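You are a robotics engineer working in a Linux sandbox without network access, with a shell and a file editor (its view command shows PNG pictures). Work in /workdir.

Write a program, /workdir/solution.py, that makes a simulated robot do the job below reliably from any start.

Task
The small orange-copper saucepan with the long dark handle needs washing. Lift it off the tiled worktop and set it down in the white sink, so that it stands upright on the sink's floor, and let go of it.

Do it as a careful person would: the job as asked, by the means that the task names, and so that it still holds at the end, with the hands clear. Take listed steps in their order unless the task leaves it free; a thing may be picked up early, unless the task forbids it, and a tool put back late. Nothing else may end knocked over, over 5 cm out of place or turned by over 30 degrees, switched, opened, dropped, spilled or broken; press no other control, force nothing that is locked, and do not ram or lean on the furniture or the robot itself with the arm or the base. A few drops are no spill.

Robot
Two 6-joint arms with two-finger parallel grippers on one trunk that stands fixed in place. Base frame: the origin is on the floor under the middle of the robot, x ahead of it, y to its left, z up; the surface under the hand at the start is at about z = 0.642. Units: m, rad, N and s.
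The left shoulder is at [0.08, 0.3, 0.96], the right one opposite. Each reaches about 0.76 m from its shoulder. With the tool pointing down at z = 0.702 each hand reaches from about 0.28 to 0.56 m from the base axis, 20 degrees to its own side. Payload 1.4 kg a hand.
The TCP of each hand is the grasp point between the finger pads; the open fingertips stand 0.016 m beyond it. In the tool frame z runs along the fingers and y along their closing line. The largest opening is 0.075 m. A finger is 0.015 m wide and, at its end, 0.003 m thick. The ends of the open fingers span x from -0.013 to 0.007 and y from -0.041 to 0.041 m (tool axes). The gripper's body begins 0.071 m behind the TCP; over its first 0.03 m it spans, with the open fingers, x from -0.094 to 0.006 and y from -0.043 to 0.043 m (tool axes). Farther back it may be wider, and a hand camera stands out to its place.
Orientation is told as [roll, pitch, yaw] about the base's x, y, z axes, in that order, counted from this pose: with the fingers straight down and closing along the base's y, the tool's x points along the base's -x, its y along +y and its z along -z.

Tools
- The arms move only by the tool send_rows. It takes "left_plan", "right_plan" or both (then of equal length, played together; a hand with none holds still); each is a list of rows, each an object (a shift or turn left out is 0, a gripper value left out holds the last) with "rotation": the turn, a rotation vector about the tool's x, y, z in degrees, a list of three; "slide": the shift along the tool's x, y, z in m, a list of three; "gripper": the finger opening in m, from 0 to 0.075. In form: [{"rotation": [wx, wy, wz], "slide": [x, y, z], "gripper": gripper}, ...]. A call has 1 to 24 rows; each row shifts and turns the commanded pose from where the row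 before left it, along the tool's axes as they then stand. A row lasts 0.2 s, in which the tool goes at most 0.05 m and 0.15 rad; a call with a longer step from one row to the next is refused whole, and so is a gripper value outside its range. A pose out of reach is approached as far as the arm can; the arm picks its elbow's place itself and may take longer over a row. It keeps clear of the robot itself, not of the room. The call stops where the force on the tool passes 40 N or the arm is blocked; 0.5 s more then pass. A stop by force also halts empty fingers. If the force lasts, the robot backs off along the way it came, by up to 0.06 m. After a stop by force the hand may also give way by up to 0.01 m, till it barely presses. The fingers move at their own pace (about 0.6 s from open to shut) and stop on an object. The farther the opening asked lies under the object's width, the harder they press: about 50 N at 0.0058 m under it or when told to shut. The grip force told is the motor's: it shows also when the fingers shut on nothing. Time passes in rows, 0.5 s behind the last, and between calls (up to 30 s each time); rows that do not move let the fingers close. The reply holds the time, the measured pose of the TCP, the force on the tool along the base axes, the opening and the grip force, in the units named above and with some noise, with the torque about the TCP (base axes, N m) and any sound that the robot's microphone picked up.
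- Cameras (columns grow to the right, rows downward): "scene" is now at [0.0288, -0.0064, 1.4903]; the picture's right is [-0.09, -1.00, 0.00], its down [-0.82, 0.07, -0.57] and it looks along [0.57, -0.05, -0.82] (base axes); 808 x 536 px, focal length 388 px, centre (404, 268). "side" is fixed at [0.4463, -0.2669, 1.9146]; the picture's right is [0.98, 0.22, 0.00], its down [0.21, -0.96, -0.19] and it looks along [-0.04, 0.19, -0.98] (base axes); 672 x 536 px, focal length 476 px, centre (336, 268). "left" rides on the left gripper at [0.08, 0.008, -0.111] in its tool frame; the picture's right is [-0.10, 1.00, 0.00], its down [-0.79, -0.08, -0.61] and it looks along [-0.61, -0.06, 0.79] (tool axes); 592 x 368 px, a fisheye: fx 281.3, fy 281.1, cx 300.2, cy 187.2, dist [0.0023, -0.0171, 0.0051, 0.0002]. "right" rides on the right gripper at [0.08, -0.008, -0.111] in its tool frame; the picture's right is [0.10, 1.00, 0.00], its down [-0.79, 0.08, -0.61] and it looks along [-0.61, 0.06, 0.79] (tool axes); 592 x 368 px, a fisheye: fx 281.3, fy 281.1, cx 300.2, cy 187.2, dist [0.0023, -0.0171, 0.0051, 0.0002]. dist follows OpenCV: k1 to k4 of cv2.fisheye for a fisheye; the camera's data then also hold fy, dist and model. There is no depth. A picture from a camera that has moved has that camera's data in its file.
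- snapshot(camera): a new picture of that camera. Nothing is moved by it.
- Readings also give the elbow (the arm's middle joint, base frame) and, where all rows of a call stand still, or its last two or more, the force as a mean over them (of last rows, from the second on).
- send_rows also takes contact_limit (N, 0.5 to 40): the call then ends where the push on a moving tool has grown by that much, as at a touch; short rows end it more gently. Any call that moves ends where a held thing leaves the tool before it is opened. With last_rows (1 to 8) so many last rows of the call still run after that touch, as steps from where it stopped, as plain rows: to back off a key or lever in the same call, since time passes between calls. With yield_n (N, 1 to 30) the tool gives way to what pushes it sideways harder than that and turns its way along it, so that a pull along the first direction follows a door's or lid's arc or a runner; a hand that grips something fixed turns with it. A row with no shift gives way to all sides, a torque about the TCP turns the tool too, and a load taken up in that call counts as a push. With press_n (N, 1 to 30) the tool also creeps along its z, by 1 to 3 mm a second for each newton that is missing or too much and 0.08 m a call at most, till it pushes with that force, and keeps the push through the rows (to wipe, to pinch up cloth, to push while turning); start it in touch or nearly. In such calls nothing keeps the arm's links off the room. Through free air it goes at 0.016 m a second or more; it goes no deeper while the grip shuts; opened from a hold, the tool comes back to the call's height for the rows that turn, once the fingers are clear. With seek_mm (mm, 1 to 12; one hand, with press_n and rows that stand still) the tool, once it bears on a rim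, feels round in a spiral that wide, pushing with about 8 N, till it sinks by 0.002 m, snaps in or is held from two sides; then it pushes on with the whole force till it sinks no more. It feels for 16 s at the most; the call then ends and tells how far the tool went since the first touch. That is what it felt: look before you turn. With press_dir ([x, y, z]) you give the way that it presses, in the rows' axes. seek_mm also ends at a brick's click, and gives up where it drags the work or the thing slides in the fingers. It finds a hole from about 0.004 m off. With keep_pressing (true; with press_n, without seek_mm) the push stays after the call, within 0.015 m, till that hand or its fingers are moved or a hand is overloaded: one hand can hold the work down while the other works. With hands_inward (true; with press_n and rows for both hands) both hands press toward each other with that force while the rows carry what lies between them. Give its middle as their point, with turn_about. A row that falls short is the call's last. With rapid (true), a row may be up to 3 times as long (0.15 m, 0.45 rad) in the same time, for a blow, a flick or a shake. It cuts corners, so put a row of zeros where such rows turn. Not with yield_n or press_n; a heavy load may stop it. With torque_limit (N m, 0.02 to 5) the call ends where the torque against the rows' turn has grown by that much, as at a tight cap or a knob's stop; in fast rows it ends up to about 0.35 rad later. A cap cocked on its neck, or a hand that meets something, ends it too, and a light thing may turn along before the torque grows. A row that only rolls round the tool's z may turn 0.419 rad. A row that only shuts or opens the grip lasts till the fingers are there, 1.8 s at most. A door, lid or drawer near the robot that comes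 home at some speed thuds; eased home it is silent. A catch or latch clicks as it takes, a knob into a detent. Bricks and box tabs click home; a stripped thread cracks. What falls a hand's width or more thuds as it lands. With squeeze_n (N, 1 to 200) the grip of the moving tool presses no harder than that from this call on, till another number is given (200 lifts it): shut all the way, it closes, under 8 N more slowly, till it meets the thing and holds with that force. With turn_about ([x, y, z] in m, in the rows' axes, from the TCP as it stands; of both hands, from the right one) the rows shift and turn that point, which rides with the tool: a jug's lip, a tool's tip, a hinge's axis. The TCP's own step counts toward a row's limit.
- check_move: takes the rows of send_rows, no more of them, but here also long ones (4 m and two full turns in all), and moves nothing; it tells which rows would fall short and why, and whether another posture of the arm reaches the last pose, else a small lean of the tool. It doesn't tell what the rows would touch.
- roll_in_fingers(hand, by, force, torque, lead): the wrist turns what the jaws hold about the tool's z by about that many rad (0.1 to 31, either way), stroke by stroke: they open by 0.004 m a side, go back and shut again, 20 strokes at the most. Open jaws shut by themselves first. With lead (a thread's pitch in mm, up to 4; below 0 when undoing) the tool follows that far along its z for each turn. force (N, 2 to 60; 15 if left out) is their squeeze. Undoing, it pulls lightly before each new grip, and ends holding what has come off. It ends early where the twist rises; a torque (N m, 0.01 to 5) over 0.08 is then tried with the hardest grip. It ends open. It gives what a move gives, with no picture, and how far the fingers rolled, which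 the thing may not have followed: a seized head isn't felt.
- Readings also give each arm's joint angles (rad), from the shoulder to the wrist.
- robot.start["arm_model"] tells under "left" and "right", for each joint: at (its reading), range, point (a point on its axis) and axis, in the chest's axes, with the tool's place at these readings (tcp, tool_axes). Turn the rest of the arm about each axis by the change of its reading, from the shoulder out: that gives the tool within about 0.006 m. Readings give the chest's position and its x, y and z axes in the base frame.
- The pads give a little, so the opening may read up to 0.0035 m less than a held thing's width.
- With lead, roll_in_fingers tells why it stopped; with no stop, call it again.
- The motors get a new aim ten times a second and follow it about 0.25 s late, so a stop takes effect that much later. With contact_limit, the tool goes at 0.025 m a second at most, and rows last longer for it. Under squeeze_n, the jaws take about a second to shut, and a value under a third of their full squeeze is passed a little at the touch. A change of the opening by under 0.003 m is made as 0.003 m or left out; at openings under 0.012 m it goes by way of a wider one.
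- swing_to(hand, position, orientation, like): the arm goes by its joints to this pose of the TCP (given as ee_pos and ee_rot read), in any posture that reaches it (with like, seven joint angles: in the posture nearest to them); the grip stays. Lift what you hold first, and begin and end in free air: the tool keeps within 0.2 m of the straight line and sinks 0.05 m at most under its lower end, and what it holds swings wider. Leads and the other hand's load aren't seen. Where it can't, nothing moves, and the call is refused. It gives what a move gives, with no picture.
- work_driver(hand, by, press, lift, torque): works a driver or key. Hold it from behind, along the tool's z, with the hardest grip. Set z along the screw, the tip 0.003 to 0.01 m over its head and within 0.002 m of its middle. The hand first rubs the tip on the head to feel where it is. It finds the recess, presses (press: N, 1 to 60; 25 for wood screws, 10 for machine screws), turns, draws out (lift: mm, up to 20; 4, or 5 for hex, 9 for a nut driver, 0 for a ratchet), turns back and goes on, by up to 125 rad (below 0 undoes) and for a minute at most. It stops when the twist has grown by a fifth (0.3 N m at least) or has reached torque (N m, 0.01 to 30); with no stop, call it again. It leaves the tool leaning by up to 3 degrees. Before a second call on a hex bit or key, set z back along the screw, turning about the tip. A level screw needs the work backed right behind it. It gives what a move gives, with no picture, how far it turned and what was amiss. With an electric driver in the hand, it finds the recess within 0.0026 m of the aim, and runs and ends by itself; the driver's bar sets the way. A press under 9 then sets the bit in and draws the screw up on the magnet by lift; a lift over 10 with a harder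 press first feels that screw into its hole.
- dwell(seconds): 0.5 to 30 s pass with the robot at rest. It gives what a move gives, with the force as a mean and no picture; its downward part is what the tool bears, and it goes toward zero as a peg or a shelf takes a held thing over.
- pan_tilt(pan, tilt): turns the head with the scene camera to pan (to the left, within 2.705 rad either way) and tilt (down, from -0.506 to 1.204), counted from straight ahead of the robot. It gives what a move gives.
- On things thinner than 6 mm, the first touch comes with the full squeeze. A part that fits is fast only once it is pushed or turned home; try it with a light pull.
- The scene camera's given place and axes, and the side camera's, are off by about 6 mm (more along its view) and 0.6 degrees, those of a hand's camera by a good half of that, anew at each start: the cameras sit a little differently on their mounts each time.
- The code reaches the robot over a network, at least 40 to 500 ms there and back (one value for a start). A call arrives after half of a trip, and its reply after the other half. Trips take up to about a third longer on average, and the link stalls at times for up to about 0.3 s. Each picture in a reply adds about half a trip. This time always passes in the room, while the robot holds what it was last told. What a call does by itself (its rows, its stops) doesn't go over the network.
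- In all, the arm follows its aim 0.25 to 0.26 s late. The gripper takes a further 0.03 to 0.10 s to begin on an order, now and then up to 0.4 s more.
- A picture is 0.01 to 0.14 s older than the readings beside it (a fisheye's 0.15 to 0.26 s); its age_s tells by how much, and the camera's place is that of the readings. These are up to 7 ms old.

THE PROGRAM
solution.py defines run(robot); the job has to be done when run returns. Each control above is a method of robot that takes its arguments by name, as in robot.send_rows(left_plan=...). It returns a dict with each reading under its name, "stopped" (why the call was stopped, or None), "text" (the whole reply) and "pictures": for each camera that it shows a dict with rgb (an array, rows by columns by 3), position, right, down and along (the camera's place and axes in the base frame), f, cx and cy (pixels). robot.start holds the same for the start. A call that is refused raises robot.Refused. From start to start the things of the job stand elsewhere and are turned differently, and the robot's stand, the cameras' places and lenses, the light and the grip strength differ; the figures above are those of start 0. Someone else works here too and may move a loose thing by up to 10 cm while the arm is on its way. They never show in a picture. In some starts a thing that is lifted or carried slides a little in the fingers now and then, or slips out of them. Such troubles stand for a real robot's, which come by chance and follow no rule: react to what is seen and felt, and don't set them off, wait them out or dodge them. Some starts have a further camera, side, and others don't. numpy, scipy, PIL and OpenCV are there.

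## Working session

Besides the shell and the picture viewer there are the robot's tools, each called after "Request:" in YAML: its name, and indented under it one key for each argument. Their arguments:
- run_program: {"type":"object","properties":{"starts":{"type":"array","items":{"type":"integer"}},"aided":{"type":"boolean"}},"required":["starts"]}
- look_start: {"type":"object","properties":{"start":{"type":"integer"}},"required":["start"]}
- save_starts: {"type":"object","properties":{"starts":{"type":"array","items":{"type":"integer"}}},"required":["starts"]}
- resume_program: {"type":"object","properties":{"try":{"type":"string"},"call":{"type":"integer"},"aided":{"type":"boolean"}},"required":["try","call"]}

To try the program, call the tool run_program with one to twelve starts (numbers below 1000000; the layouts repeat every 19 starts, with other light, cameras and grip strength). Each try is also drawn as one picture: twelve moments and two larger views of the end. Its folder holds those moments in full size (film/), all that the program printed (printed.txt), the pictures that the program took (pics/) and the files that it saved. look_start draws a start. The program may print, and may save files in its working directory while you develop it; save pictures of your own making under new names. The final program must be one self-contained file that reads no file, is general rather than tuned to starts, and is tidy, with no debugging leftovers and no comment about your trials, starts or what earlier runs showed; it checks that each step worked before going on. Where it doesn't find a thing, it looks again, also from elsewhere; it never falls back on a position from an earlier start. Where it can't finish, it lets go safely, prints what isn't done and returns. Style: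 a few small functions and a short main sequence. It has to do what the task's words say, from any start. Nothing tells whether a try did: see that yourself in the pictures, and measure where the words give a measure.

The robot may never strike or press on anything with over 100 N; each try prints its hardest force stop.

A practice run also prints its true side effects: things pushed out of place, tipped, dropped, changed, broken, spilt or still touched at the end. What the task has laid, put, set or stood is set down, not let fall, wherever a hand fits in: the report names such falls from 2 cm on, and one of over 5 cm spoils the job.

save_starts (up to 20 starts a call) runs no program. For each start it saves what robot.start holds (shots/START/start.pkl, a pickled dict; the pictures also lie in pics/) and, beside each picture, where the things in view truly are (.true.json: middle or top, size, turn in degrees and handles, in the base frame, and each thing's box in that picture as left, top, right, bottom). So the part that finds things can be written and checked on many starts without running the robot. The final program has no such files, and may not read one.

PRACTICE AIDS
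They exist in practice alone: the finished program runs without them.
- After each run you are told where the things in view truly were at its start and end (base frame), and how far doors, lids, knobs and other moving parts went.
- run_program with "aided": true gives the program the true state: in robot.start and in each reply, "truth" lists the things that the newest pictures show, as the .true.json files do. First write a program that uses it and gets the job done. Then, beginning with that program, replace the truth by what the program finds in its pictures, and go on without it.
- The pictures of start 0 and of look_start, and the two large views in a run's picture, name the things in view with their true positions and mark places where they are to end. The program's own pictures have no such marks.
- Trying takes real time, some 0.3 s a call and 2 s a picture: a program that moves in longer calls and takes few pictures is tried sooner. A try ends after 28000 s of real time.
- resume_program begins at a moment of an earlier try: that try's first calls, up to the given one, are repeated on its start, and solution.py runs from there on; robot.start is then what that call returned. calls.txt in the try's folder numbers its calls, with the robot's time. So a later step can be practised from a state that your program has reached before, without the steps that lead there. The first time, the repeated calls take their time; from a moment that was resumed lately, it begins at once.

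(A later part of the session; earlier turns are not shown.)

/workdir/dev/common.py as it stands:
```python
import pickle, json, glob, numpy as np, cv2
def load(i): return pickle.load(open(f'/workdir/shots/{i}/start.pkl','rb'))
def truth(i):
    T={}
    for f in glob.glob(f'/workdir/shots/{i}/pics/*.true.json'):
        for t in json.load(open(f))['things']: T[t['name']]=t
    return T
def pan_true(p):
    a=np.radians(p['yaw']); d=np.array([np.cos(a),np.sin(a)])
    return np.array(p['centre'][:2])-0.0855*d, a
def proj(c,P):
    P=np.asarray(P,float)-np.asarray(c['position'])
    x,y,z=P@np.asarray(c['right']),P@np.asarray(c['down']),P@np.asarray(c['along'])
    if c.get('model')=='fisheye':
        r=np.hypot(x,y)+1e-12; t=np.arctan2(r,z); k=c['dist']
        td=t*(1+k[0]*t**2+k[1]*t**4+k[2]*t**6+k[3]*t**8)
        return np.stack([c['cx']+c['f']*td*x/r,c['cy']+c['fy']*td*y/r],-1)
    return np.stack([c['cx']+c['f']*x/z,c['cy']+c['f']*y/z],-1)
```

View /workdir/pics/z.png

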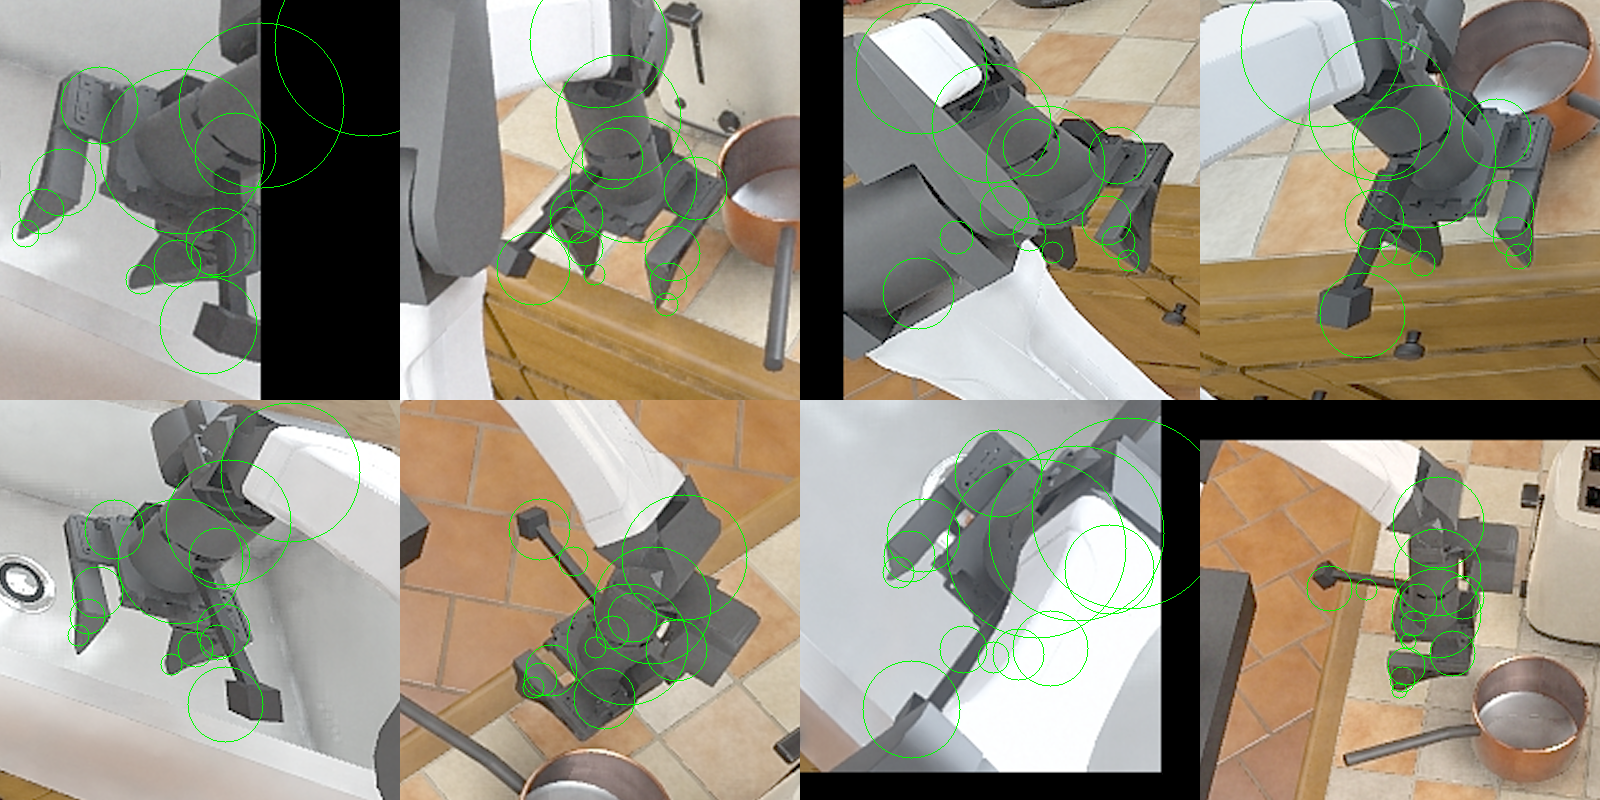

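```bash
cd /workdir/dev; cat > p_head.py <<'E'
"""Put the copper saucepan into the sink.

The pan is pinched by its wall, which keeps it level (by the handle it swings down).
Where no single arm reaches both the pan and the sink's floor, the left one first
sets it on the worktop's corner beside the sink, and the right one takes it from there.

A pan or the sink is placed by (x, y, direction); a hand by (x, y, z, yaw, lean).
"""
from collections import namedtuple
from itertools import product

import cv2
import numpy as np
from scipy.spatial.transform import Rotation

# The kitchen, with the middle of the sink as the origin of x and y.
WORKTOP_Z, SINK_FLOOR_Z = 0.86, 0.642
SINK_INNER, SINK_OUTER = np.array([0.188, 0.324]), np.array([0.22, 0.355])
DRAIN_RADIUS = 0.045
COUNTER = np.array([  # boxes: lowest and highest corner
    [[-0.23, -2, 0], [-0.188, 2, 0.86]], [[0.188, -2, 0], [0.5, 2, 0.86]],
    [[-0.23, 0.324, 0], [0.5, 2, 0.86]], [[-0.23, -2, 0], [0.5, -0.324, 0.86]]])
FITTINGS = np.array([
    [[0.02, 0.665, 0], [0.5, 2, 1.06]], [[-0.01, 0.73, 0], [0.5, 0.77, 1.04]],  # appliances
    [[0.07, -0.02, 1.09], [0.5, 0.02, 1.35]], [[0.24, -0.13, 0], [0.5, 0.2, 1.0]],  # tap
    [[-0.12, -2, 0], [0.5, -0.44, 1.02]], [[0.4, -2, 0], [0.5, 2, 2]]])  # dish rack, wall

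# The pan. Its handle is given by (distance from the pan's axis, height).
PAN_RADIUS, PAN_HEIGHT = 0.07, 0.08
HANDLE = np.array([[0.075, 0.067], [0.11, 0.086], [0.24, 0.104]])

# The robot. The hand is covered by balls (x, y, z, radius) in the tool frame.
ARM_BASE = {"left": np.array([0.06, 0.3, 0.96]), "right": np.array([0.06, -0.3, 0.96])}
UPPER_ARM, FOREARM, WRIST_LINK = 0.264, 0.2523, 0.0738
WRIST_IN_TOOL = np.array([-0.044, 0, -0.1665])
HAND_BALLS = np.array(
    [[x, s * y, z, r] for s in (1, -1) for x, y, z, r in
     [(-0.005, 0.04, -0.01, 0.012), (-0.02, 0.048, -0.055, 0.024), (-0.065, 0.05, -0.08, 0.028)]]
    + [[-0.044, 0, -0.095, 0.05], [-0.044, 0, -0.16, 0.042],
       [0.04, 0, -0.12, 0.014], [0.085, 0, -0.115, 0.024]])
OPEN = 0.075

GRIP_HEIGHT = 0.052  # of the TCP over the pan's bottom
LIFT = 0.06  # as commanded; the loaded arm sags by about a quarter of it
HOVER = 0.095  # height of the open hand over its gripping place
AMPLE, ENOUGH, LEAST = 0.045, 0.025, 0.005  # clearances

Grip = namedtuple("Grip", "hand side lean turn")
Plan = namedtuple("Plan", "margin grip goal floor")
E
cat > p_plan.py <<'E'


# ---------------------------------------------------------------- geometry

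def wrap(angle):
    return (angle + np.pi) % (2 * np.pi) - np.pi


def vector(*parts):
    return np.stack(np.broadcast_arrays(*parts), -1).astype(float)


def grid(*axes):
    return np.array(list(product(*axes)), float)


def to_base(place, points):
    """Points given in the frame of a pan or the sink, in the base frame."""
    x, y, a = np.moveaxis(np.asarray(place)[..., None, :], -1, 0)
    u, v, w = np.moveaxis(points, -1, 0)
    return vector(x + u * np.cos(a) - v * np.sin(a), y + u * np.sin(a) + v * np.cos(a), w)


def to_local(place, points):
    x, y, a = place
    u, v = points[..., 0] - x, points[..., 1] - y
    return vector(u * np.cos(a) + v * np.sin(a), v * np.cos(a) - u * np.sin(a), points[..., 2])


def tool_axes(poses):
    """Rotation matrices of hand poses; a positive lean points the fingers outward."""
    yaw, lean = poses[..., 3], poses[..., 4]
    x = vector(-np.cos(yaw) * np.cos(lean), -np.sin(yaw) * np.cos(lean), -np.sin(lean))
    y = vector(-np.sin(yaw), np.cos(yaw), 0)
    return np.stack([x, y, np.cross(x, y)], -1)


def grip_pose(grip, pans, bottom):
    """The hand's pose that holds a pan whose bottom is at the given height."""
    yaw = pans[..., 2] + grip.turn
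    out = grip.side * (PAN_RADIUS - 0.002)
    return vector(pans[..., 0] - out * np.sin(yaw), pans[..., 1] + out * np.cos(yaw),
                  bottom + GRIP_HEIGHT, yaw, grip.lean)


def held_pan(grip, poses):
    """The pan's place when the hand holds it at these poses."""
    yaw, out = poses[..., 3], grip.side * (PAN_RADIUS - 0.002)
    return vector(poses[..., 0] + out * np.sin(yaw), poses[..., 1] - out * np.cos(yaw),
                  yaw - grip.turn)


def hover_pose(poses, part=1.0):
    """The pose from which the open hand goes to a grip, or a part of the way there."""
    back = 0.6 * HOVER * np.tan(poses[..., 4])
    yaw = poses[..., 3]
    return poses + part * vector(-back * np.cos(yaw), -back * np.sin(yaw), HOVER, 0, 0)


def to_polar(hand, pose):
    """A pose as (bearing, distance, z, yaw from the bearing, lean) about the arm's base."""
    dx, dy = pose[:2] - ARM_BASE[hand][:2]
    bearing = np.arctan2(dy, dx)
    return np.array([bearing, np.hypot(dx, dy), pose[2], wrap(pose[3] - bearing), pose[4]])


def from_polar(hand, polar):
    bearing, distance, z, yaw, lean = np.moveaxis(np.asarray(polar), -1, 0)
    x, y, _ = ARM_BASE[hand]
    return vector(x + distance * np.cos(bearing), y + distance * np.sin(bearing),
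                  z, bearing + yaw, lean)


def arc(hand, start, end, steps):
    """The poses on the way from start to end, swinging about the arm's base."""
    return from_polar(hand, np.linspace(to_polar(hand, start), to_polar(hand, end), steps + 1)[1:])


# ---------------------------------------------------------------- planning

def clearance(sink, balls, boxes):
    """Least distance between a set of balls and the boxes."""
    points = to_local(sink, balls)[..., None, :]
    beyond = np.maximum(boxes[:, 0] - points, points - boxes[:, 1])
    distance = np.linalg.norm(np.maximum(beyond, 0), axis=-1).min(-1)
    return (distance - balls[..., 3]).min(-1)


def with_radius(points, radius):
    return vector(*np.moveaxis(points, -1, 0), radius)


def hand_balls(poses):
    offsets = np.einsum("...ij,nj->...ni", tool_axes(poses), HAND_BALLS[:, :3])
    return with_radius(poses[..., None, :3] + offsets, HAND_BALLS[:, 3])


def handle_points(count):
    along = np.linspace(HANDLE[0, 0], HANDLE[-1, 0], count)
    return vector(along, 0, np.interp(along, *HANDLE.T))


def pan_balls(pans, bottom):
    """One ball for the pan's body, then those of its handle."""
    points = np.vstack([[0, 0, PAN_HEIGHT / 2], handle_points(9)]) + [0, 0, bottom]
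    return with_radius(to_base(pans, points), np.r_[PAN_RADIUS, np.full(9, 0.008)])


def solve_arm(hand, poses):
    """Margin to the ends of the arm's reach, and balls round its wrist and forearm."""
    axes, up = tool_axes(poses), np.array([0, 0, 1.0])
    wrist = poses[..., :3] + axes @ WRIST_IN_TOOL - ARM_BASE[hand]
    out = wrist * [1, 1, 0] / np.linalg.norm(wrist[..., :2], axis=-1, keepdims=True)
    pitch = np.arctan2((axes[..., 2] * out).sum(-1), axes[..., 2, 2]) % (2 * np.pi)
    sin, cos = np.sin(pitch)[..., None], np.cos(pitch)[..., None]
    motor = sin * up - cos * out
    roll = np.arctan2((motor * axes[..., 1]).sum(-1), -(motor * axes[..., 0]).sum(-1))
    knuckle = wrist - WRIST_LINK * (sin * out + cos * up)
    far, high = (knuckle * out).sum(-1) - 0.02, knuckle[..., 2]
    span = np.hypot(far, high)
    cosine = (span ** 2 + FOREARM ** 2 - UPPER_ARM ** 2) / (2 * span * FOREARM)
    forearm = np.arctan2(far, high) + np.arccos(np.clip(cosine, -1, 1))
    bend = pitch - forearm - 0.2404
    margin = np.min([2 * (UPPER_ARM + FOREARM - 0.003 - span), span - 0.14,
                     0.4 * (1.536 - abs(bend)), 0.2 * (2.059 - abs(roll))], 0)
    along = np.sin(forearm)[..., None] * out + np.cos(forearm)[..., None] * up
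    points = np.stack([wrist + 0.06 * motor, knuckle, knuckle - 0.08 * along,
                       knuckle - 0.16 * along], -2)
    return margin, with_radius(points + ARM_BASE[hand], 0.042)


def arm_margin(hand, poses, sink):
    reach, balls = solve_arm(hand, poses)
    balls = np.concatenate([balls, hand_balls(poses)], -2)
    return np.minimum(reach, clearance(sink, balls, np.vstack([COUNTER, FITTINGS])))


def handle_margin(grip):
    """How far the hand stays from the pan's handle on its way to this grip."""
    pan = np.zeros(3)
    pose = grip_pose(grip, pan, 0)
    hand = np.vstack([hand_balls(hover_pose(pose, part)) for part in (0, 0.25, 0.5, 1)])[:, None]
    handle = pan_balls(pan, 0)[1:]
    distance = np.linalg.norm(hand[..., :3] - handle[:, :3], axis=-1)
    return (distance - hand[..., 3] - handle[:, 3]).min()


def station_margin(grip, pans, floor, sink):
    """Margin for taking up or setting down the pan at each of these places."""
    low = grip_pose(grip, pans, floor)
    poses = [low, hover_pose(low), grip_pose(grip, pans, WORKTOP_Z + LIFT)]
    if floor < WORKTOP_Z:
        poses += [hover_pose(low) + [0, 0, up, 0, 0] for up in (0.06, 0.13, 0.2)]
    return arm_margin(grip.hand, np.array(poses), sink).min(0)


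def carry_margin(grip, pan, goal, sink):
    bottom = WORKTOP_Z + LIFT
    way = arc(grip.hand, grip_pose(grip, pan, bottom), grip_pose(grip, goal, bottom), 12)
    load = clearance(sink, pan_balls(held_pan(grip, way), bottom), FITTINGS)
    at_start = clearance(sink, pan_balls(pan, bottom), FITTINGS)
    return min(arm_margin(grip.hand, way, sink).min(), load.min() + max(0, ENOUGH - at_start))


def possible_grips(hand, pan, sink):
    """The grips by which this hand can take the pan, each with its margin."""
    bearing = to_polar(hand, np.r_[pan[:2], 0, 0, 0])[0]
    found = []
    for side, lean, yaw in product((1, -1), np.radians([15, 25, 35, 45]),
                                   np.radians(np.arange(-100, 101, 10))):
        grip = Grip(hand, side, lean, wrap(bearing + yaw - pan[2]))
        margin = station_margin(grip, pan, WORKTOP_Z, sink)
        if margin > LEAST:
            found.append((min(margin, handle_margin(grip)), grip))
    return sorted((entry for entry in found if entry[0] > LEAST), reverse=True)


def sink_goals(sink):
    """Places on the sink's floor, with the pan's margin to the walls and the drain."""
    local = grid(np.arange(-0.09, 0.1, 0.02), np.arange(-0.22, 0.23, 0.02),
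                 np.radians(np.arange(0, 360, 10)))
    goals = to_base(sink, local) + [0, 0, sink[2]]
    balls = pan_balls(goals, SINK_FLOOR_Z)
    margin = np.min([clearance(sink, balls[:, :1], COUNTER),
                     0.6 * clearance(sink, balls[:, 1:], COUNTER),
                     np.hypot(*local[:, :2].T) - DRAIN_RADIUS - PAN_RADIUS + ENOUGH], 0)
    return goals[margin > LEAST], margin[margin > LEAST]


def corner_goals(sink):
    """Places on the worktop's corner by the sink, with the right hand's margin there."""
    local = grid([-0.125], [0.445], np.radians(np.arange(0, 360, 15)))
    goals = to_base(sink, local) + [0, 0, sink[2]]
    margins = [max([0] + [margin for margin, _ in possible_grips("right", goal, sink)])
               for goal in goals]
    return goals, np.array(margins)


def best_plan(hands, pan, sink, floor, goals, goal_margins):
    """The grip and the goal that keep the most room all the way."""
    best, best_worth = None, -np.inf
    grips = sorted((g for hand in hands for g in possible_grips(hand, pan, sink)), reverse=True)
    for pick, grip in grips:
        cost = 0.01 * abs(grip.lean - np.radians(28))
        if min(pick, AMPLE) - cost <= best_worth:
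            continue
        near = solve_arm(grip.hand, grip_pose(grip, goals, WORKTOP_Z + LIFT))[0] > LEAST
        place = np.minimum(goal_margins[near], station_margin(grip, goals[near], floor, sink))
        for k in np.argsort(-place)[:3]:
            goal = goals[near][k]
            margin = min(pick, place[k], carry_margin(grip, pan, goal, sink))
            if margin > LEAST and min(margin, AMPLE) - cost > best_worth:
                best, best_worth = Plan(margin, grip, goal, floor), min(margin, AMPLE) - cost
    return best


def choose_plan(pan, sink):
    """Straight into the sink if there is room for that, else by way of the corner."""
    direct = best_plan(ARM_BASE, pan, sink, SINK_FLOOR_Z, *sink_goals(sink))
    if direct and direct.margin >= ENOUGH:
        return direct
    corner = best_plan(["left"], pan, sink, WORKTOP_Z, *corner_goals(sink))
    return max(filter(None, [direct, corner]), key=lambda plan: plan.margin, default=None)
E
cat p_head.py p_plan.py > pl.py; cat > tplan.py <<'E'
from common import *; import time; from pl import *
def fmt(p,sink): return 'None' if p is None else '%s m=%.3f side %d lean %d rel %d goal %s %d'%(p.grip.hand,p.margin,p.grip.side,np.degrees(p.grip.lean).round(),np.degrees(p.grip.turn),to_local(sink,p.goal)[:2].round(2),np.degrees(p.goal[2]))
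if __name__=='__main__':
  for i in range(19):
    T=truth(i); b,a=pan_true(T['small copper saucepan']); pan=np.r_[b,a]; sink=np.r_[T['kitchen sink inside']['top'][:2],0]
    t=time.time(); G=sink_goals(sink)
    print(i,sink[:2],pan.round(2),'|',fmt(best_plan(['left'],pan,sink,SINK_FLOOR_Z,*G),sink),'|',fmt(best_plan(['right'],pan,sink,SINK_FLOOR_Z,*G),sink))
    p=best_plan(['left'],pan,sink,WORKTOP_Z,*corner_goals(sink))
    print('     relay',fmt(p,sink),'->',p and fmt(best_plan(['right'],p.goal,sink,SINK_FLOOR_Z,*G),sink),round(time.time()-t,1))
E
python3 tplan.py
```

```text
0 [ 0.518 -0.25 ] [ 0.48  0.28 -2.27] | left m=0.020 side -1 lean 45 rel 57 goal [0.03 0.16] 250 | None
     relay left m=0.051 side 1 lean 25 rel 167 goal [-0.12  0.44] 135 -> None 3.6
1 [ 0.568 -0.3  ] [0.54 0.22 3.05] | None | None
     relay left m=0.046 side -1 lean 25 rel -175 goal [-0.12  0.44] 105 -> right m=0.028 side 1 lean 45 rel -15 goal [-0.09 -0.08] 310 2.6
2 [ 0.568 -0.25 ] [ 0.63  0.29 -2.09] | None | None
     relay left m=0.029 side 1 lean 35 rel 168 goal [-0.12  0.44] 119 -> None 1.9
3 [ 0.518 -0.3  ] [ 0.34  0.3  -1.61] | None | None
     relay left m=0.051 side 1 lean 25 rel 162 goal [-0.12  0.44] 135 -> None 4.0
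4 [ 0.568 -0.4  ] [ 0.48  0.15 -1.34] | None | right m=0.048 side 1 lean 45 rel 143 goal [0.05 0.18] 280
     relay left m=0.051 side 1 lean 25 rel 126 goal [-0.12  0.44] 180 -> right m=0.029 side 1 lean 45 rel -177 goal [0.05 0.18] 239 2.9
5 [ 0.568 -0.25 ] [0.38 0.25 1.1 ] | None | right m=0.013 side -1 lean 45 rel -33 goal [-0.09 -0.06] 90
     relay left m=0.031 side -1 lean 25 rel -112 goal [-0.12  0.44] 90 -> right m=0.026 side 1 lean 45 rel -7 goal [-0.09 -0.08] 310 2.6
6 [ 0.518 -0.3  ] [ 0.41  0.25 -1.97] | None | None
     relay left m=0.051 side 1 lean 25 rel 174 goal [-0.12  0.44] 105 -> right m=0.028 side 1 lean 45 rel -11 goal [-0.09 -0.08] 310 3.6
7 [ 0.518 -0.35 ] [ 0.47  0.2  -0.47] | None | None
     relay left m=0.051 side 1 lean 25 rel 83 goal [-0.12  0.44] 195 -> right m=0.027 side 1 lean 45 rel 174 goal [0.05 0.18] 250 3.3
8 [ 0.568 -0.2  ] [0.53 0.33 2.74] | left m=0.010 side -1 lean 45 rel -133 goal [-0.03  0.1 ] 50 | None
     relay None -> None 1.6
9 [ 0.518 -0.25 ] [ 0.43  0.44 -2.01] | None | None
     relay left m=0.038 side 1 lean 35 rel 165 goal [-0.12  0.44] 119 -> None 2.8
10 [ 0.518 -0.25 ] [ 0.48  0.3  -1.52] | left m=0.019 side -1 lean 45 rel 67 goal [0.03 0.16] 239 | None
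     relay left m=0.051 side 1 lean 25 rel 157 goal [-0.12  0.44] 150 -> None 2.8
11 [ 0.568 -0.4  ] [ 0.53  0.14 -3.09] | None | None
     relay left m=0.042 side -1 lean 45 rel -161 goal [-0.12  0.44] 150 -> right m=0.028 side 1 lean 45 rel -37 goal [-0.09 -0.08] 330 3.3
12 [ 0.568 -0.3  ] [ 0.52  0.21 -2.6 ] | None | None
     relay left m=0.051 side 1 lean 25 rel 167 goal [-0.12  0.44] 150 -> right m=0.010 side -1 lean 35 rel -150 goal [ 0.01 -0.16] 70 2.9
13 [ 0.568 -0.3  ] [ 0.55  0.24 -2.11] | None | None
     relay left m=0.051 side 1 lean 25 rel 174 goal [-0.12  0.44] 119 -> right m=0.028 side 1 lean 45 rel -20 goal [-0.09 -0.1 ] 320 2.2
14 [ 0.568 -0.25 ] [0.52 0.33 2.62] | None | None
     relay left m=0.031 side -1 lean 25 rel -136 goal [-0.12  0.44] 105 -> right m=0.014 side 1 lean 45 rel -12 goal [ 0.03 -0.12] 70 2.0
15 [ 0.568 -0.3  ] [ 0.53  0.31 -2.72] | None | None
     relay left m=0.039 side -1 lean 35 rel -172 goal [-0.12  0.44] 135 -> right m=0.028 side 1 lean 45 rel -25 goal [-0.09 -0.1 ] 320 2.3
16 [ 0.518 -0.2  ] [ 0.59  0.35 -2.16] | left m=0.024 side -1 lean 45 rel 69 goal [0.03 0.12] 230 | None
     relay left m=0.008 side -1 lean 25 rel 69 goal [-0.12  0.44] 210 -> right m=0.005 side 1 lean 45 rel -121 goal [-0.07 -0.2 ] 59 1.7
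17 [ 0.518 -0.3  ] [0.57 0.25 2.98] | None | None
     relay left m=0.048 side -1 lean 35 rel -166 goal [-0.12  0.44] 90 -> right m=0.028 side 1 lean 35 rel 13 goal [-0.09  0.08] 290 3.2
18 [ 0.518 -0.3  ] [ 0.57  0.22 -2.57] | None | None
     relay left m=0.034 side -1 lean 25 rel 127 goal [-0.12  0.44] 150 -> None 3.5
```

```bash
cd /workdir/dev; cat > t2.py <<'E'
from tplan import *
import pl
for xc in (.518,.568,.618):
  for yc in (-.15,-.2,-.25,-.3,-.35,-.4):
    sink=np.array([xc,yc,0]); G,GM=sink_goals(sink); out=[]
    for hand in ('left','right'):
      best=(-1,)
      for side,lean in product((1,-1),np.radians([0,15,25,35,45,55])):
        for turn in np.radians(np.arange(-180,180,20)):
          g=Grip(hand,side,lean,turn); hm=handle_margin(g)
          if hm<.02: continue
          near=solve_arm(hand,grip_pose(g,G,WORKTOP_Z+LIFT))[0]>LEAST
          if not near.any(): continue
          m=np.minimum(GM[near],station_margin(g,G[near],SINK_FLOOR_Z,sink)); k=m.argmax(); v=min(m[k],hm)
          if hand=='right':
            C=to_base(sink,grid([-.135],[.44],np.radians(np.arange(0,360,10))))
            v=min(v,station_margin(g,C,WORKTOP_Z,sink).max())
          if v>best[0]: best=(round(v,3),side,int(np.degrees(lean).round()),int(np.degrees(turn).round()),to_local(sink,G[near][k]).round(2))
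      out.append(best)
    print(xc,yc,*['%s'%(tuple(map(str,o)),) for o in out])
E
time python3 t2.py
```

```text
0.518 -0.15 ('0.044', '-1', '45', '40', '[0.07 0.14 4.71]') ('0.023', '1', '55', '-180', '[0.03 0.14 4.54]')
0.518 -0.2 ('0.034', '-1', '45', '20', '[0.03 0.12 4.89]') ('0.039', '-1', '55', '-140', '[ 0.05 -0.16  1.4 ]')
0.518 -0.25 ('0.023', '-1', '55', '60', '[0.09 0.22 4.71]') ('0.051', '1', '45', '140', '[0.05 0.14 4.89]')
0.518 -0.3 ('0.01', '1', '55', '-60', '[-0.09  0.06  0.  ]') ('0.051', '-1', '35', '-140', '[ 0.05 -0.16  1.4 ]')
0.518 -0.35 ('-0.014', '1', '55', '100', '[-0.01  0.14  4.01]') ('0.051', '-1', '35', '-140', '[ 0.05 -0.16  1.4 ]')
0.518 -0.4 ('-0.02', '1', '55', '100', '[-0.03  0.18  4.36]') ('0.051', '-1', '35', '-140', '[ 0.05 -0.14  1.4 ]')
0.568 -0.15 ('0.028', '-1', '55', '40', '[0.09 0.18 4.89]') ('-0.024', '-1', '55', '60', '[-0.09  0.16  0.35]')
0.568 -0.2 ('0.022', '-1', '55', '60', '[0.09 0.22 4.71]') ('0.029', '1', '55', '160', '[0.03 0.18 4.89]')
0.568 -0.25 ('0.008', '1', '55', '100', '[0.01 0.12 4.01]') ('0.049', '1', '45', '140', '[0.05 0.14 4.89]')
0.568 -0.3 ('-0.014', '1', '55', '60', '[-0.01  0.18  5.41]') ('0.051', '1', '45', '140', '[0.05 0.14 4.89]')
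0.568 -0.35 ('-0.019', '1', '55', '40', '[-0.03  0.18  5.41]') ('0.051', '1', '35', '160', '[0.03 0.16 4.71]')
0.568 -0.4 ('-0.028', '1', '45', '-20', '[-0.09  0.22  0.17]') ('0.051', '1', '25', '160', '[0.01 0.16 4.71]')
0.618 -0.15 ('0.013', '-1', '55', '60', '[0.03 0.12 4.19]') ('-0.076', '-1', '55', '60', '[-0.09  0.08  0.17]')
0.618 -0.2 ('0.002', '1', '55', '-60', '[-0.07  0.08  0.17]') ('-0.001', '1', '55', '-180', '[0.01 0.14 4.54]')
0.618 -0.25 ('-0.015', '1', '55', '80', '[-0.01  0.2   5.24]') ('0.035', '-1', '55', '-140', '[ 0.03 -0.16  1.22]')
0.618 -0.3 ('-0.023', '1', '55', '40', '[-0.03  0.18  5.41]') ('0.039', '-1', '55', '-140', '[ 0.03 -0.14  1.22]')
0.618 -0.35 ('-0.028', '1', '45', '-20', '[-0.09  0.22  0.17]') ('0.041', '1', '55', '140', '[0.03 0.14 5.06]')
0.618 -0.4 ('-0.03', '-1', '55', '-100', '[-0.09  0.22  0.35]') ('0.042', '1', '55', '140', '[0.05 0.14 4.89]')
real	1m38.763s
user	1m27.357s
sys	0m11.568s
```

```bash
cd /workdir/dev; python3 - <<'E'
s=open('p_plan.py').read()
a=s.index('def station_margin')
s=s[:a]+'''def lifted_pose(grip, pans):
    """The hand's pose when it has just lifted the pan off the worktop."""
    return hover_pose(grip_pose(grip, pans, WORKTOP_Z), LIFT / HOVER)


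def way_in(grip, pans, floor):
    """The poses at which the hand holds the pan over these places, and at them."""
    over = grip_pose(grip, pans, WORKTOP_Z + LIFT) if floor < WORKTOP_Z else lifted_pose(grip, pans)
    return over, grip_pose(grip, pans, floor)


def station_margin(grip, pans, floor, sink):
    """Margin for taking up or setting down the pan at each of these places."""
    over, low = way_in(grip, pans, floor)
    poses = [over, low, hover_pose(low)]
    if floor < WORKTOP_Z:
        poses += [(over + low) / 2, hover_pose(low) + [0, 0, 0.1, 0, 0]]
    return arm_margin(grip.hand, np.array(poses), sink).min(0)


def carry_margin(grip, pan, goal, floor, sink):
    way = arc(grip.hand, lifted_pose(grip, pan), way_in(grip, goal, floor)[0], 12)
    load = clearance(sink, pan_balls(held_pan(grip, way), WORKTOP_Z + LIFT), FITTINGS)
    at_start = clearance(sink, pan_balls(pan, WORKTOP_Z), FITTINGS)
    return min(arm_margin(grip.hand, way, sink).min(), load.min() + max(0, AMPLE - at_start))


class Planner:
    """Finds the grip and the goal that keep the most room all the way."""

    def __init__(self, sink):
        self.sink = sink
        turns = np.radians(np.arange(-180, 180, 12))
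        grips = [Grip(*g) for g in product(ARM_BASE, (1, -1), LEANS, turns)]
        self.grips = {grip: margin for grip in grips if (margin := handle_margin(grip)) > LEAST}
        self.floor = self.floor_places(turns)
        corner = to_base(sink, grid([CORNER[0]], [CORNER[1]], turns)) + [0, 0, sink[2]]
        onward = [self.best("right", pan, SINK_FLOOR_Z) for pan in corner]
        self.corner = corner, np.array([plan.margin if plan else 0 for plan in onward])

    def floor_places(self, turns):
        """Places on the sink's floor, with the pan's margin to the walls and the drain."""
        local = grid(np.linspace(-0.09, 0.09, 10), np.linspace(-0.21, 0.21, 15), turns)
        places = to_base(self.sink, local) + [0, 0, self.sink[2]]
        balls = pan_balls(places, SINK_FLOOR_Z)
        margin = np.min([clearance(self.sink, balls[:, :1], COUNTER),
                         0.6 * clearance(self.sink, balls[:, 1:], COUNTER),
                         np.hypot(*local[:, :2].T) - DRAIN_RADIUS - PAN_RADIUS + ENOUGH], 0)
        return places[margin > ENOUGH], margin[margin > ENOUGH]

    @cache
    def goals(self, grip, floor):
        """The few best places at which this grip sets the pan down, with their margins."""
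        places, margin = self.floor if floor < WORKTOP_Z else self.corner
        near = solve_arm(grip.hand, way_in(grip, places, floor)[0])[0] > LEAST
        places = places[near]
        margin = np.minimum(margin[near], station_margin(grip, places, floor, self.sink))
        return [(places[k], margin[k]) for k in np.argsort(-margin)[:6]]

    def best(self, hand, pan, floor):
        plans = []
        for grip in (g for g in self.grips if g.hand == hand):
            if solve_arm(hand, grip_pose(grip, pan, WORKTOP_Z))[0] < LEAST:
                continue
            pick = min(self.grips[grip], station_margin(grip, pan, WORKTOP_Z, self.sink))
            for goal, place in self.goals(grip, floor) if pick > LEAST else []:
                carry = carry_margin(grip, pan, goal, floor, self.sink)
                plans.append(Plan(min(pick, place, carry, AMPLE), grip, goal, floor))
                if carry >= min(pick, place, AMPLE):
                    break
        return max((plan for plan in plans if plan.margin > LEAST), key=worth, default=None)

    def choose(self, pan):
        """Straight into the sink if there is room for that, else by way of the corner."""
        direct = [self.best(hand, pan, SINK_FLOOR_Z) for hand in ARM_BASE]
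        direct = max(filter(None, direct), key=worth, default=None)
        if direct and direct.margin >= ENOUGH:
            return direct
        corner = self.best("left", pan, WORKTOP_Z)
        if direct and (corner is None or corner.margin < direct.margin + LEAST):
            return direct
        return corner


def worth(plan):
    """Room counts most; after that, fingers that stand upright along the pan's wall."""
    return plan.margin - 0.02 * abs(plan.grip.lean - UPRIGHT_LEAN)
'''
open('p_plan.py','w').write(s)
h=open('p_head.py').read()
h=h.replace("from itertools","from functools import cache\nfrom itertools").replace("DRAIN_RADIUS = 0.045\n","DRAIN_RADIUS = 0.045\nCORNER = (-0.14, 0.415)  # where the pan changes hands\n").replace("OPEN = 0.075\n","OPEN = 0.075\nLEANS, UPRIGHT_LEAN = np.radians([15, 25, 35, 45, 52]), np.radians(27)\n")
open('p_head.py','w').write(h)
E
cat p_head.py p_plan.py > pl.py; cat > tplan.py <<'E'
from common import *; import time; from pl import *
def fmt(p,sink): return 'None' if p is None else '%s m=%.3f side %d lean %d rel %d goal %s %d'%(p.grip.hand,p.margin,p.grip.side,np.degrees(p.grip.lean).round(),np.degrees(p.grip.turn).round(),to_local(sink,p.goal)[:2].round(2),np.degrees(p.goal[2]).round())
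if __name__=='__main__':
  PL={}
  for i in range(19):
    T=truth(i); b,a=pan_true(T['small copper saucepan']); pan=np.r_[b,a]; sink=np.r_[T['kitchen sink inside']['top'][:2],0]
    t=time.time()
    if tuple(sink) not in PL: PL[tuple(sink)]=Planner(sink); print('   ',sink,(PL[tuple(sink)].corner[1]*1000).astype(int))
    P=PL[tuple(sink)]; p=P.choose(pan)
    print(i,sink[:2],pan.round(2),'|',fmt(p,sink),'->',p and p.floor>.8 and fmt(P.choose(p.goal),sink),round(time.time()-t,1))
E
python3 tplan.py
```

```text
    [ 0.518 -0.25   0.   ] [33 30 30 34 39 44 45 45 45 45 45 45 45 45 45 45 45 45 43 37 33 31 26 26
 28 28 28 28 30 30]
0 [ 0.518 -0.25 ] [ 0.48  0.28 -2.27] | left m=0.027 side -1 lean 52 rel 60 goal [0.03 0.12] -120 -> False 7.5
    [ 0.568 -0.3    0.   ] [35 35 34 39 44 45 45 45 45 45 45 45 45 45 33 32 38 38 38 37 33 27 27 28
 28 28 28 36 39 39]
1 [ 0.568 -0.3  ] [0.54 0.22 3.05] | left m=0.040 side -1 lean 25 rel -180 goal [-0.14  0.42] 168 -> right m=0.040 side -1 lean 52 rel -156 goal [ 0.01 -0.15] 72 9.2
    [ 0.568 -0.25   0.   ] [35 35 34 37 39 44 44 45 45 45 45 45 45 39 33 33 33 28 28 28 26 27 27 28
 28 28 28 31 37 38]
2 [ 0.568 -0.25 ] [ 0.63  0.29 -2.09] | left m=0.039 side 1 lean 45 rel 168 goal [-0.14  0.42] -120 -> right m=0.044 side 1 lean 45 rel 156 goal [0.03 0.18] -84 5.5
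    [ 0.518 -0.3    0.   ] [33 32 34 36 45 45 43 45 45 45 45 45 45 45 45 45 45 44 44 39 32 30 30 30
 28 28 28 33 36 37]
3 [ 0.518 -0.3  ] [ 0.34  0.3  -1.61] | right m=0.033 side 1 lean 52 rel 168 goal [0.05 0.18] -96 -> False 9.4
    [ 0.568 -0.4    0.   ] [32 36 45 43 45 45 45 45 45 45 45 45 45 45 44 44 44 44 44 42 33 30 26 26
 28 32 32 32 39 39]
4 [ 0.568 -0.4  ] [ 0.48  0.15 -1.34] | right m=0.045 side 1 lean 45 rel 132 goal [0.07 0.15] -84 -> False 8.4
5 [ 0.568 -0.25 ] [0.38 0.25 1.1 ] | right m=0.025 side 1 lean 52 rel -12 goal [ 0.03 -0.12] 72 -> False 0.4
6 [ 0.518 -0.3  ] [ 0.41  0.25 -1.97] | right m=0.033 side 1 lean 52 rel 168 goal [0.05 0.18] -96 -> False 0.2
    [ 0.518 -0.35   0.   ] [31 36 37 45 43 45 45 45 45 45 45 45 45 45 45 45 45 45 45 44 39 33 33 30
 30 28 28 28 35 36]
7 [ 0.518 -0.35 ] [ 0.47  0.2  -0.47] | right m=0.039 side -1 lean 45 rel 48 goal [0.07 0.15] -96 -> False 11.6
    [ 0.568 -0.2    0.   ] [31 31 31 38 33 34 39 45 44 45 45 44 40 33 28 28 28 28 28 23 27 28 28 28
 28 28 28 28 34 39]
8 [ 0.568 -0.2  ] [0.53 0.33 2.74] | left m=0.040 side -1 lean 25 rel -180 goal [-0.14  0.42] 168 -> right m=0.040 side -1 lean 52 rel -156 goal [ 0.01 -0.18] 72 4.4
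9 [ 0.518 -0.25 ] [ 0.43  0.44 -2.01] | left m=0.045 side 1 lean 25 rel 168 goal [-0.14  0.42] -120 -> right m=0.045 side 1 lean 45 rel 156 goal [0.05 0.18] -84 0.9
10 [ 0.518 -0.25 ] [ 0.48  0.3  -1.52] | left m=0.027 side -1 lean 52 rel 24 goal [0.03 0.12] -84 -> False 0.2
11 [ 0.568 -0.4  ] [ 0.53  0.14 -3.09] | left m=0.036 side -1 lean 35 rel -180 goal [-0.14  0.42] 168 -> right m=0.040 side -1 lean 52 rel -156 goal [ 0.01 -0.15] 72 1.3
12 [ 0.568 -0.3  ] [ 0.52  0.21 -2.6 ] | left m=0.045 side 1 lean 25 rel 168 goal [-0.14  0.42] -120 -> right m=0.045 side 1 lean 35 rel 168 goal [0.01 0.15] -84 1.6
13 [ 0.568 -0.3  ] [ 0.55  0.24 -2.11] | left m=0.045 side 1 lean 25 rel 156 goal [-0.14  0.42] -108 -> right m=0.045 side 1 lean 35 rel 156 goal [0.01 0.15] -72 0.5
14 [ 0.568 -0.25 ] [0.52 0.33 2.62] | left m=0.039 side -1 lean 25 rel -180 goal [-0.14  0.42] 168 -> right m=0.039 side -1 lean 52 rel -156 goal [ 0.01 -0.18] 72 0.6
15 [ 0.568 -0.3  ] [ 0.53  0.31 -2.72] | left m=0.040 side -1 lean 35 rel -168 goal [-0.14  0.42] 168 -> right m=0.040 side -1 lean 52 rel -156 goal [ 0.01 -0.15] 72 0.5
    [ 0.518 -0.2    0.   ] [33 33 31 33 34 39 45 44 45 45 45 45 45 45 33 36 36 36 36 28 28 28 28 28
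 28 28 28 28 32 33]
16 [ 0.518 -0.2  ] [ 0.59  0.35 -2.16] | left m=0.034 side 1 lean 45 rel -180 goal [-0.14  0.42] -132 -> left m=0.037 side 1 lean 52 rel 120 goal [0.07 0.12] -132 9.2
17 [ 0.518 -0.3  ] [0.57 0.25 2.98] | left m=0.038 side -1 lean 35 rel -168 goal [-0.14  0.42] 168 -> right m=0.038 side -1 lean 52 rel -156 goal [ 0.01 -0.15] 72 0.7
18 [ 0.518 -0.3  ] [ 0.57  0.22 -2.57] | left m=0.034 side 1 lean 45 rel -180 goal [-0.14  0.42] 168 -> right m=0.038 side -1 lean 52 rel -156 goal [ 0.01 -0.15] 72 0.6
```

```bash
cd /workdir/dev; cat > p_arm.py <<'E'


# ---------------------------------------------------------------- moving

class Trouble(Exception):
    """A step did not work as planned."""


class Arm:
    """One arm, with the pose that it was last told to take."""

    def __init__(self, robot, hand):
        self.robot, self.hand, self.reply = robot, hand, robot.start
        self.aim, self.axes = self.measured()

    def read(self, name):
        return self.reply[f"{self.hand}_{name}"]

    def measured(self):
        turn = Rotation.from_euler("xyz", self.read("ee_rot"))
        yaw, pitch, _ = turn.as_euler("ZYX")
        return np.r_[self.read("ee_pos"), yaw, -pitch], turn.as_matrix() @ np.diag([-1, 1, -1])

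    def error(self):
        return self.measured()[0][:3] - self.aim[:3]

    def send(self, rows):
        self.reply = self.robot.send_rows(**{f"{self.hand}_plan": rows})
        log(self)
        if self.reply["stopped"] or "out of reach" in self.reply["text"]:
            self.aim, self.axes = self.measured()
            raise Trouble(f"the {self.hand} arm stopped: {self.reply['stopped'] or 'out of reach'}")

    def move(self, pose, pace=0.03):
        """Swing to the pose, by about pace (m) a row."""
        fine = np.vstack([self.aim, arc(self.hand, self.aim, pose, 20)])
        turns = Rotation.from_matrix(tool_axes(fine))
        length = max(np.linalg.norm(np.diff(fine[:, :3], axis=0), axis=1).max(),
                     0.27 * (turns[:-1].inv() * turns[1:]).magnitude().max()) * 20
        way = arc(self.hand, self.aim, pose, int(length / pace) + 1)
        for part in np.array_split(way, len(way) // 24 + 1):
            rows = []
            for step, axes in zip(part, tool_axes(part)):
                turn = Rotation.from_matrix(self.axes.T @ axes).as_rotvec(degrees=True)
                slide = (step - self.aim)[:3] @ self.axes
                rows.append({"slide": slide.tolist(), "rotation": turn.tolist()})
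                self.aim, self.axes = step, axes
            self.send(rows)

    def shift(self, offset, pace=0.015):
        self.move(self.aim + np.r_[offset, 0, 0], pace)

    def fingers(self, opening):
        self.send([{"gripper": opening}, {}, {}])

    def holds_wall(self):
        return 0.002 < self.read("finger_gap") < 0.014

    def swing(self, bearing):
        """Draw the hand in, high over the worktop, and turn it to this bearing."""
        now = to_polar(self.hand, self.aim)
        self.move(from_polar(self.hand, [now[0], *FOLDED]))
        self.move(from_polar(self.hand, [bearing, *FOLDED]))

    def park(self):
        """Rise, then go aside, out of the head camera's view."""
        if self.aim[2] < 1.0:
            self.move(np.r_[self.aim[:2], 1.02, self.aim[3], max(self.aim[4], 0.45)], 0.02)
        self.swing(np.sign(ARM_BASE[self.hand][1]) * 1.15)
E
cat >> p_head.py <<'E'
FOLDED = (0.27, 1.06, 0.0, 0.5)  # distance, z, yaw and lean of a hand that is drawn in
E
cat > p_aided.py <<'E'

def log(arm):
    r=arm.reply; m,ax=arm.measured()
    print('  t%.1f %s aim'%(r['time_s'],arm.hand[0]),arm.aim.round(3),'err',(arm.error()*1000).round(0),np.degrees(Rotation.from_matrix(arm.axes.T@ax).as_rotvec()).round(1),'F',arm.read('contact_force'),'gap',arm.read('finger_gap'),arm.read('gripper_force'),r['stopped'] or '',[l for l in r['text'].split('\n') if 'reach' in l or 'sound' in l] or '')
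def things(r): 
    t=r['truth']; t=t['things'] if isinstance(t,dict) else t
    return {x['name']:x for x in t}
def true_pan(robot,cam='scene'):
    p=things(robot.snapshot(camera=cam)).get('small copper saucepan')
    if p is None: print('   pan not seen'); return None
    a=np.radians(p['yaw']); b=np.array(p['centre'][:2])-.0855*np.array([np.cos(a),np.sin(a)])
    print('   PAN',cam,b.round(3),p['yaw'],'tilt',p['tilt'],p['foot_top_z']); return np.r_[b,a]
def run(robot):
    arms={h:Arm(robot,h) for h in ARM_BASE}
    sink=np.r_[things(robot.start)['kitchen sink inside']['top'][:2],0]
    for a in arms.values(): a.park()
    robot.pan_tilt(pan=0.1,tilt=0.95)
    P=Planner(sink)
    for attempt in range(5):
        pan=true_pan(robot); plan=P.choose(pan); print('PLAN',plan)
        arm=arms[plan.grip.hand]; g=plan.grip
        try:
            low=grip_pose(g,pan,WORKTOP_Z); hov=hover_pose(low)
            arm.swing(to_polar(arm.hand,hov)[0]); arm.move(hov)
            now=true_pan(robot,arm.hand)
            if np.hypot(*(now-pan)[:2])>.015: raise Trouble('moved')
            arm.move(low,.015); 
            if np.linalg.norm(arm.error())>.004: arm.shift(-arm.error())
            now=true_pan(robot,arm.hand)
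            if np.hypot(*(now-pan)[:2])>.015: arm.move(hov,.015); raise Trouble('moved')
            arm.fingers(0.0); z0=arm.measured()[0][2]
            true_pan(robot,arm.hand)
            arm.move(lifted_pose(g,pan),.012); true_pan(robot,arm.hand)
            over,end=way_in(g,plan.goal,plan.floor)
            arm.move(over,.018); true_pan(robot,arm.hand); true_pan(robot)
            end[2]=z0+plan.floor-WORKTOP_Z
            arm.move(end+[0,0,.035,0,0],.018)
            for k in range(7):
                arm.shift([0,0,-.01]); 
                if k%2==0: true_pan(robot,arm.hand)
            arm.fingers(OPEN); true_pan(robot,arm.hand)
            arm.move(hover_pose(end),.015); true_pan(robot,arm.hand)
            if plan.floor<WORKTOP_Z: arm.move(over+[0,0,.02,0,0])
            arm.park()
            if plan.floor<WORKTOP_Z: break
        except Trouble as e:
            print('TROUBLE',e); true_pan(robot); true_pan(robot,arm.hand); arm.fingers(OPEN); arm.park()
    true_pan(robot)
E
cat p_head.py p_plan.py p_arm.py p_aided.py > ../solution.py
```

```text
(no output)
```

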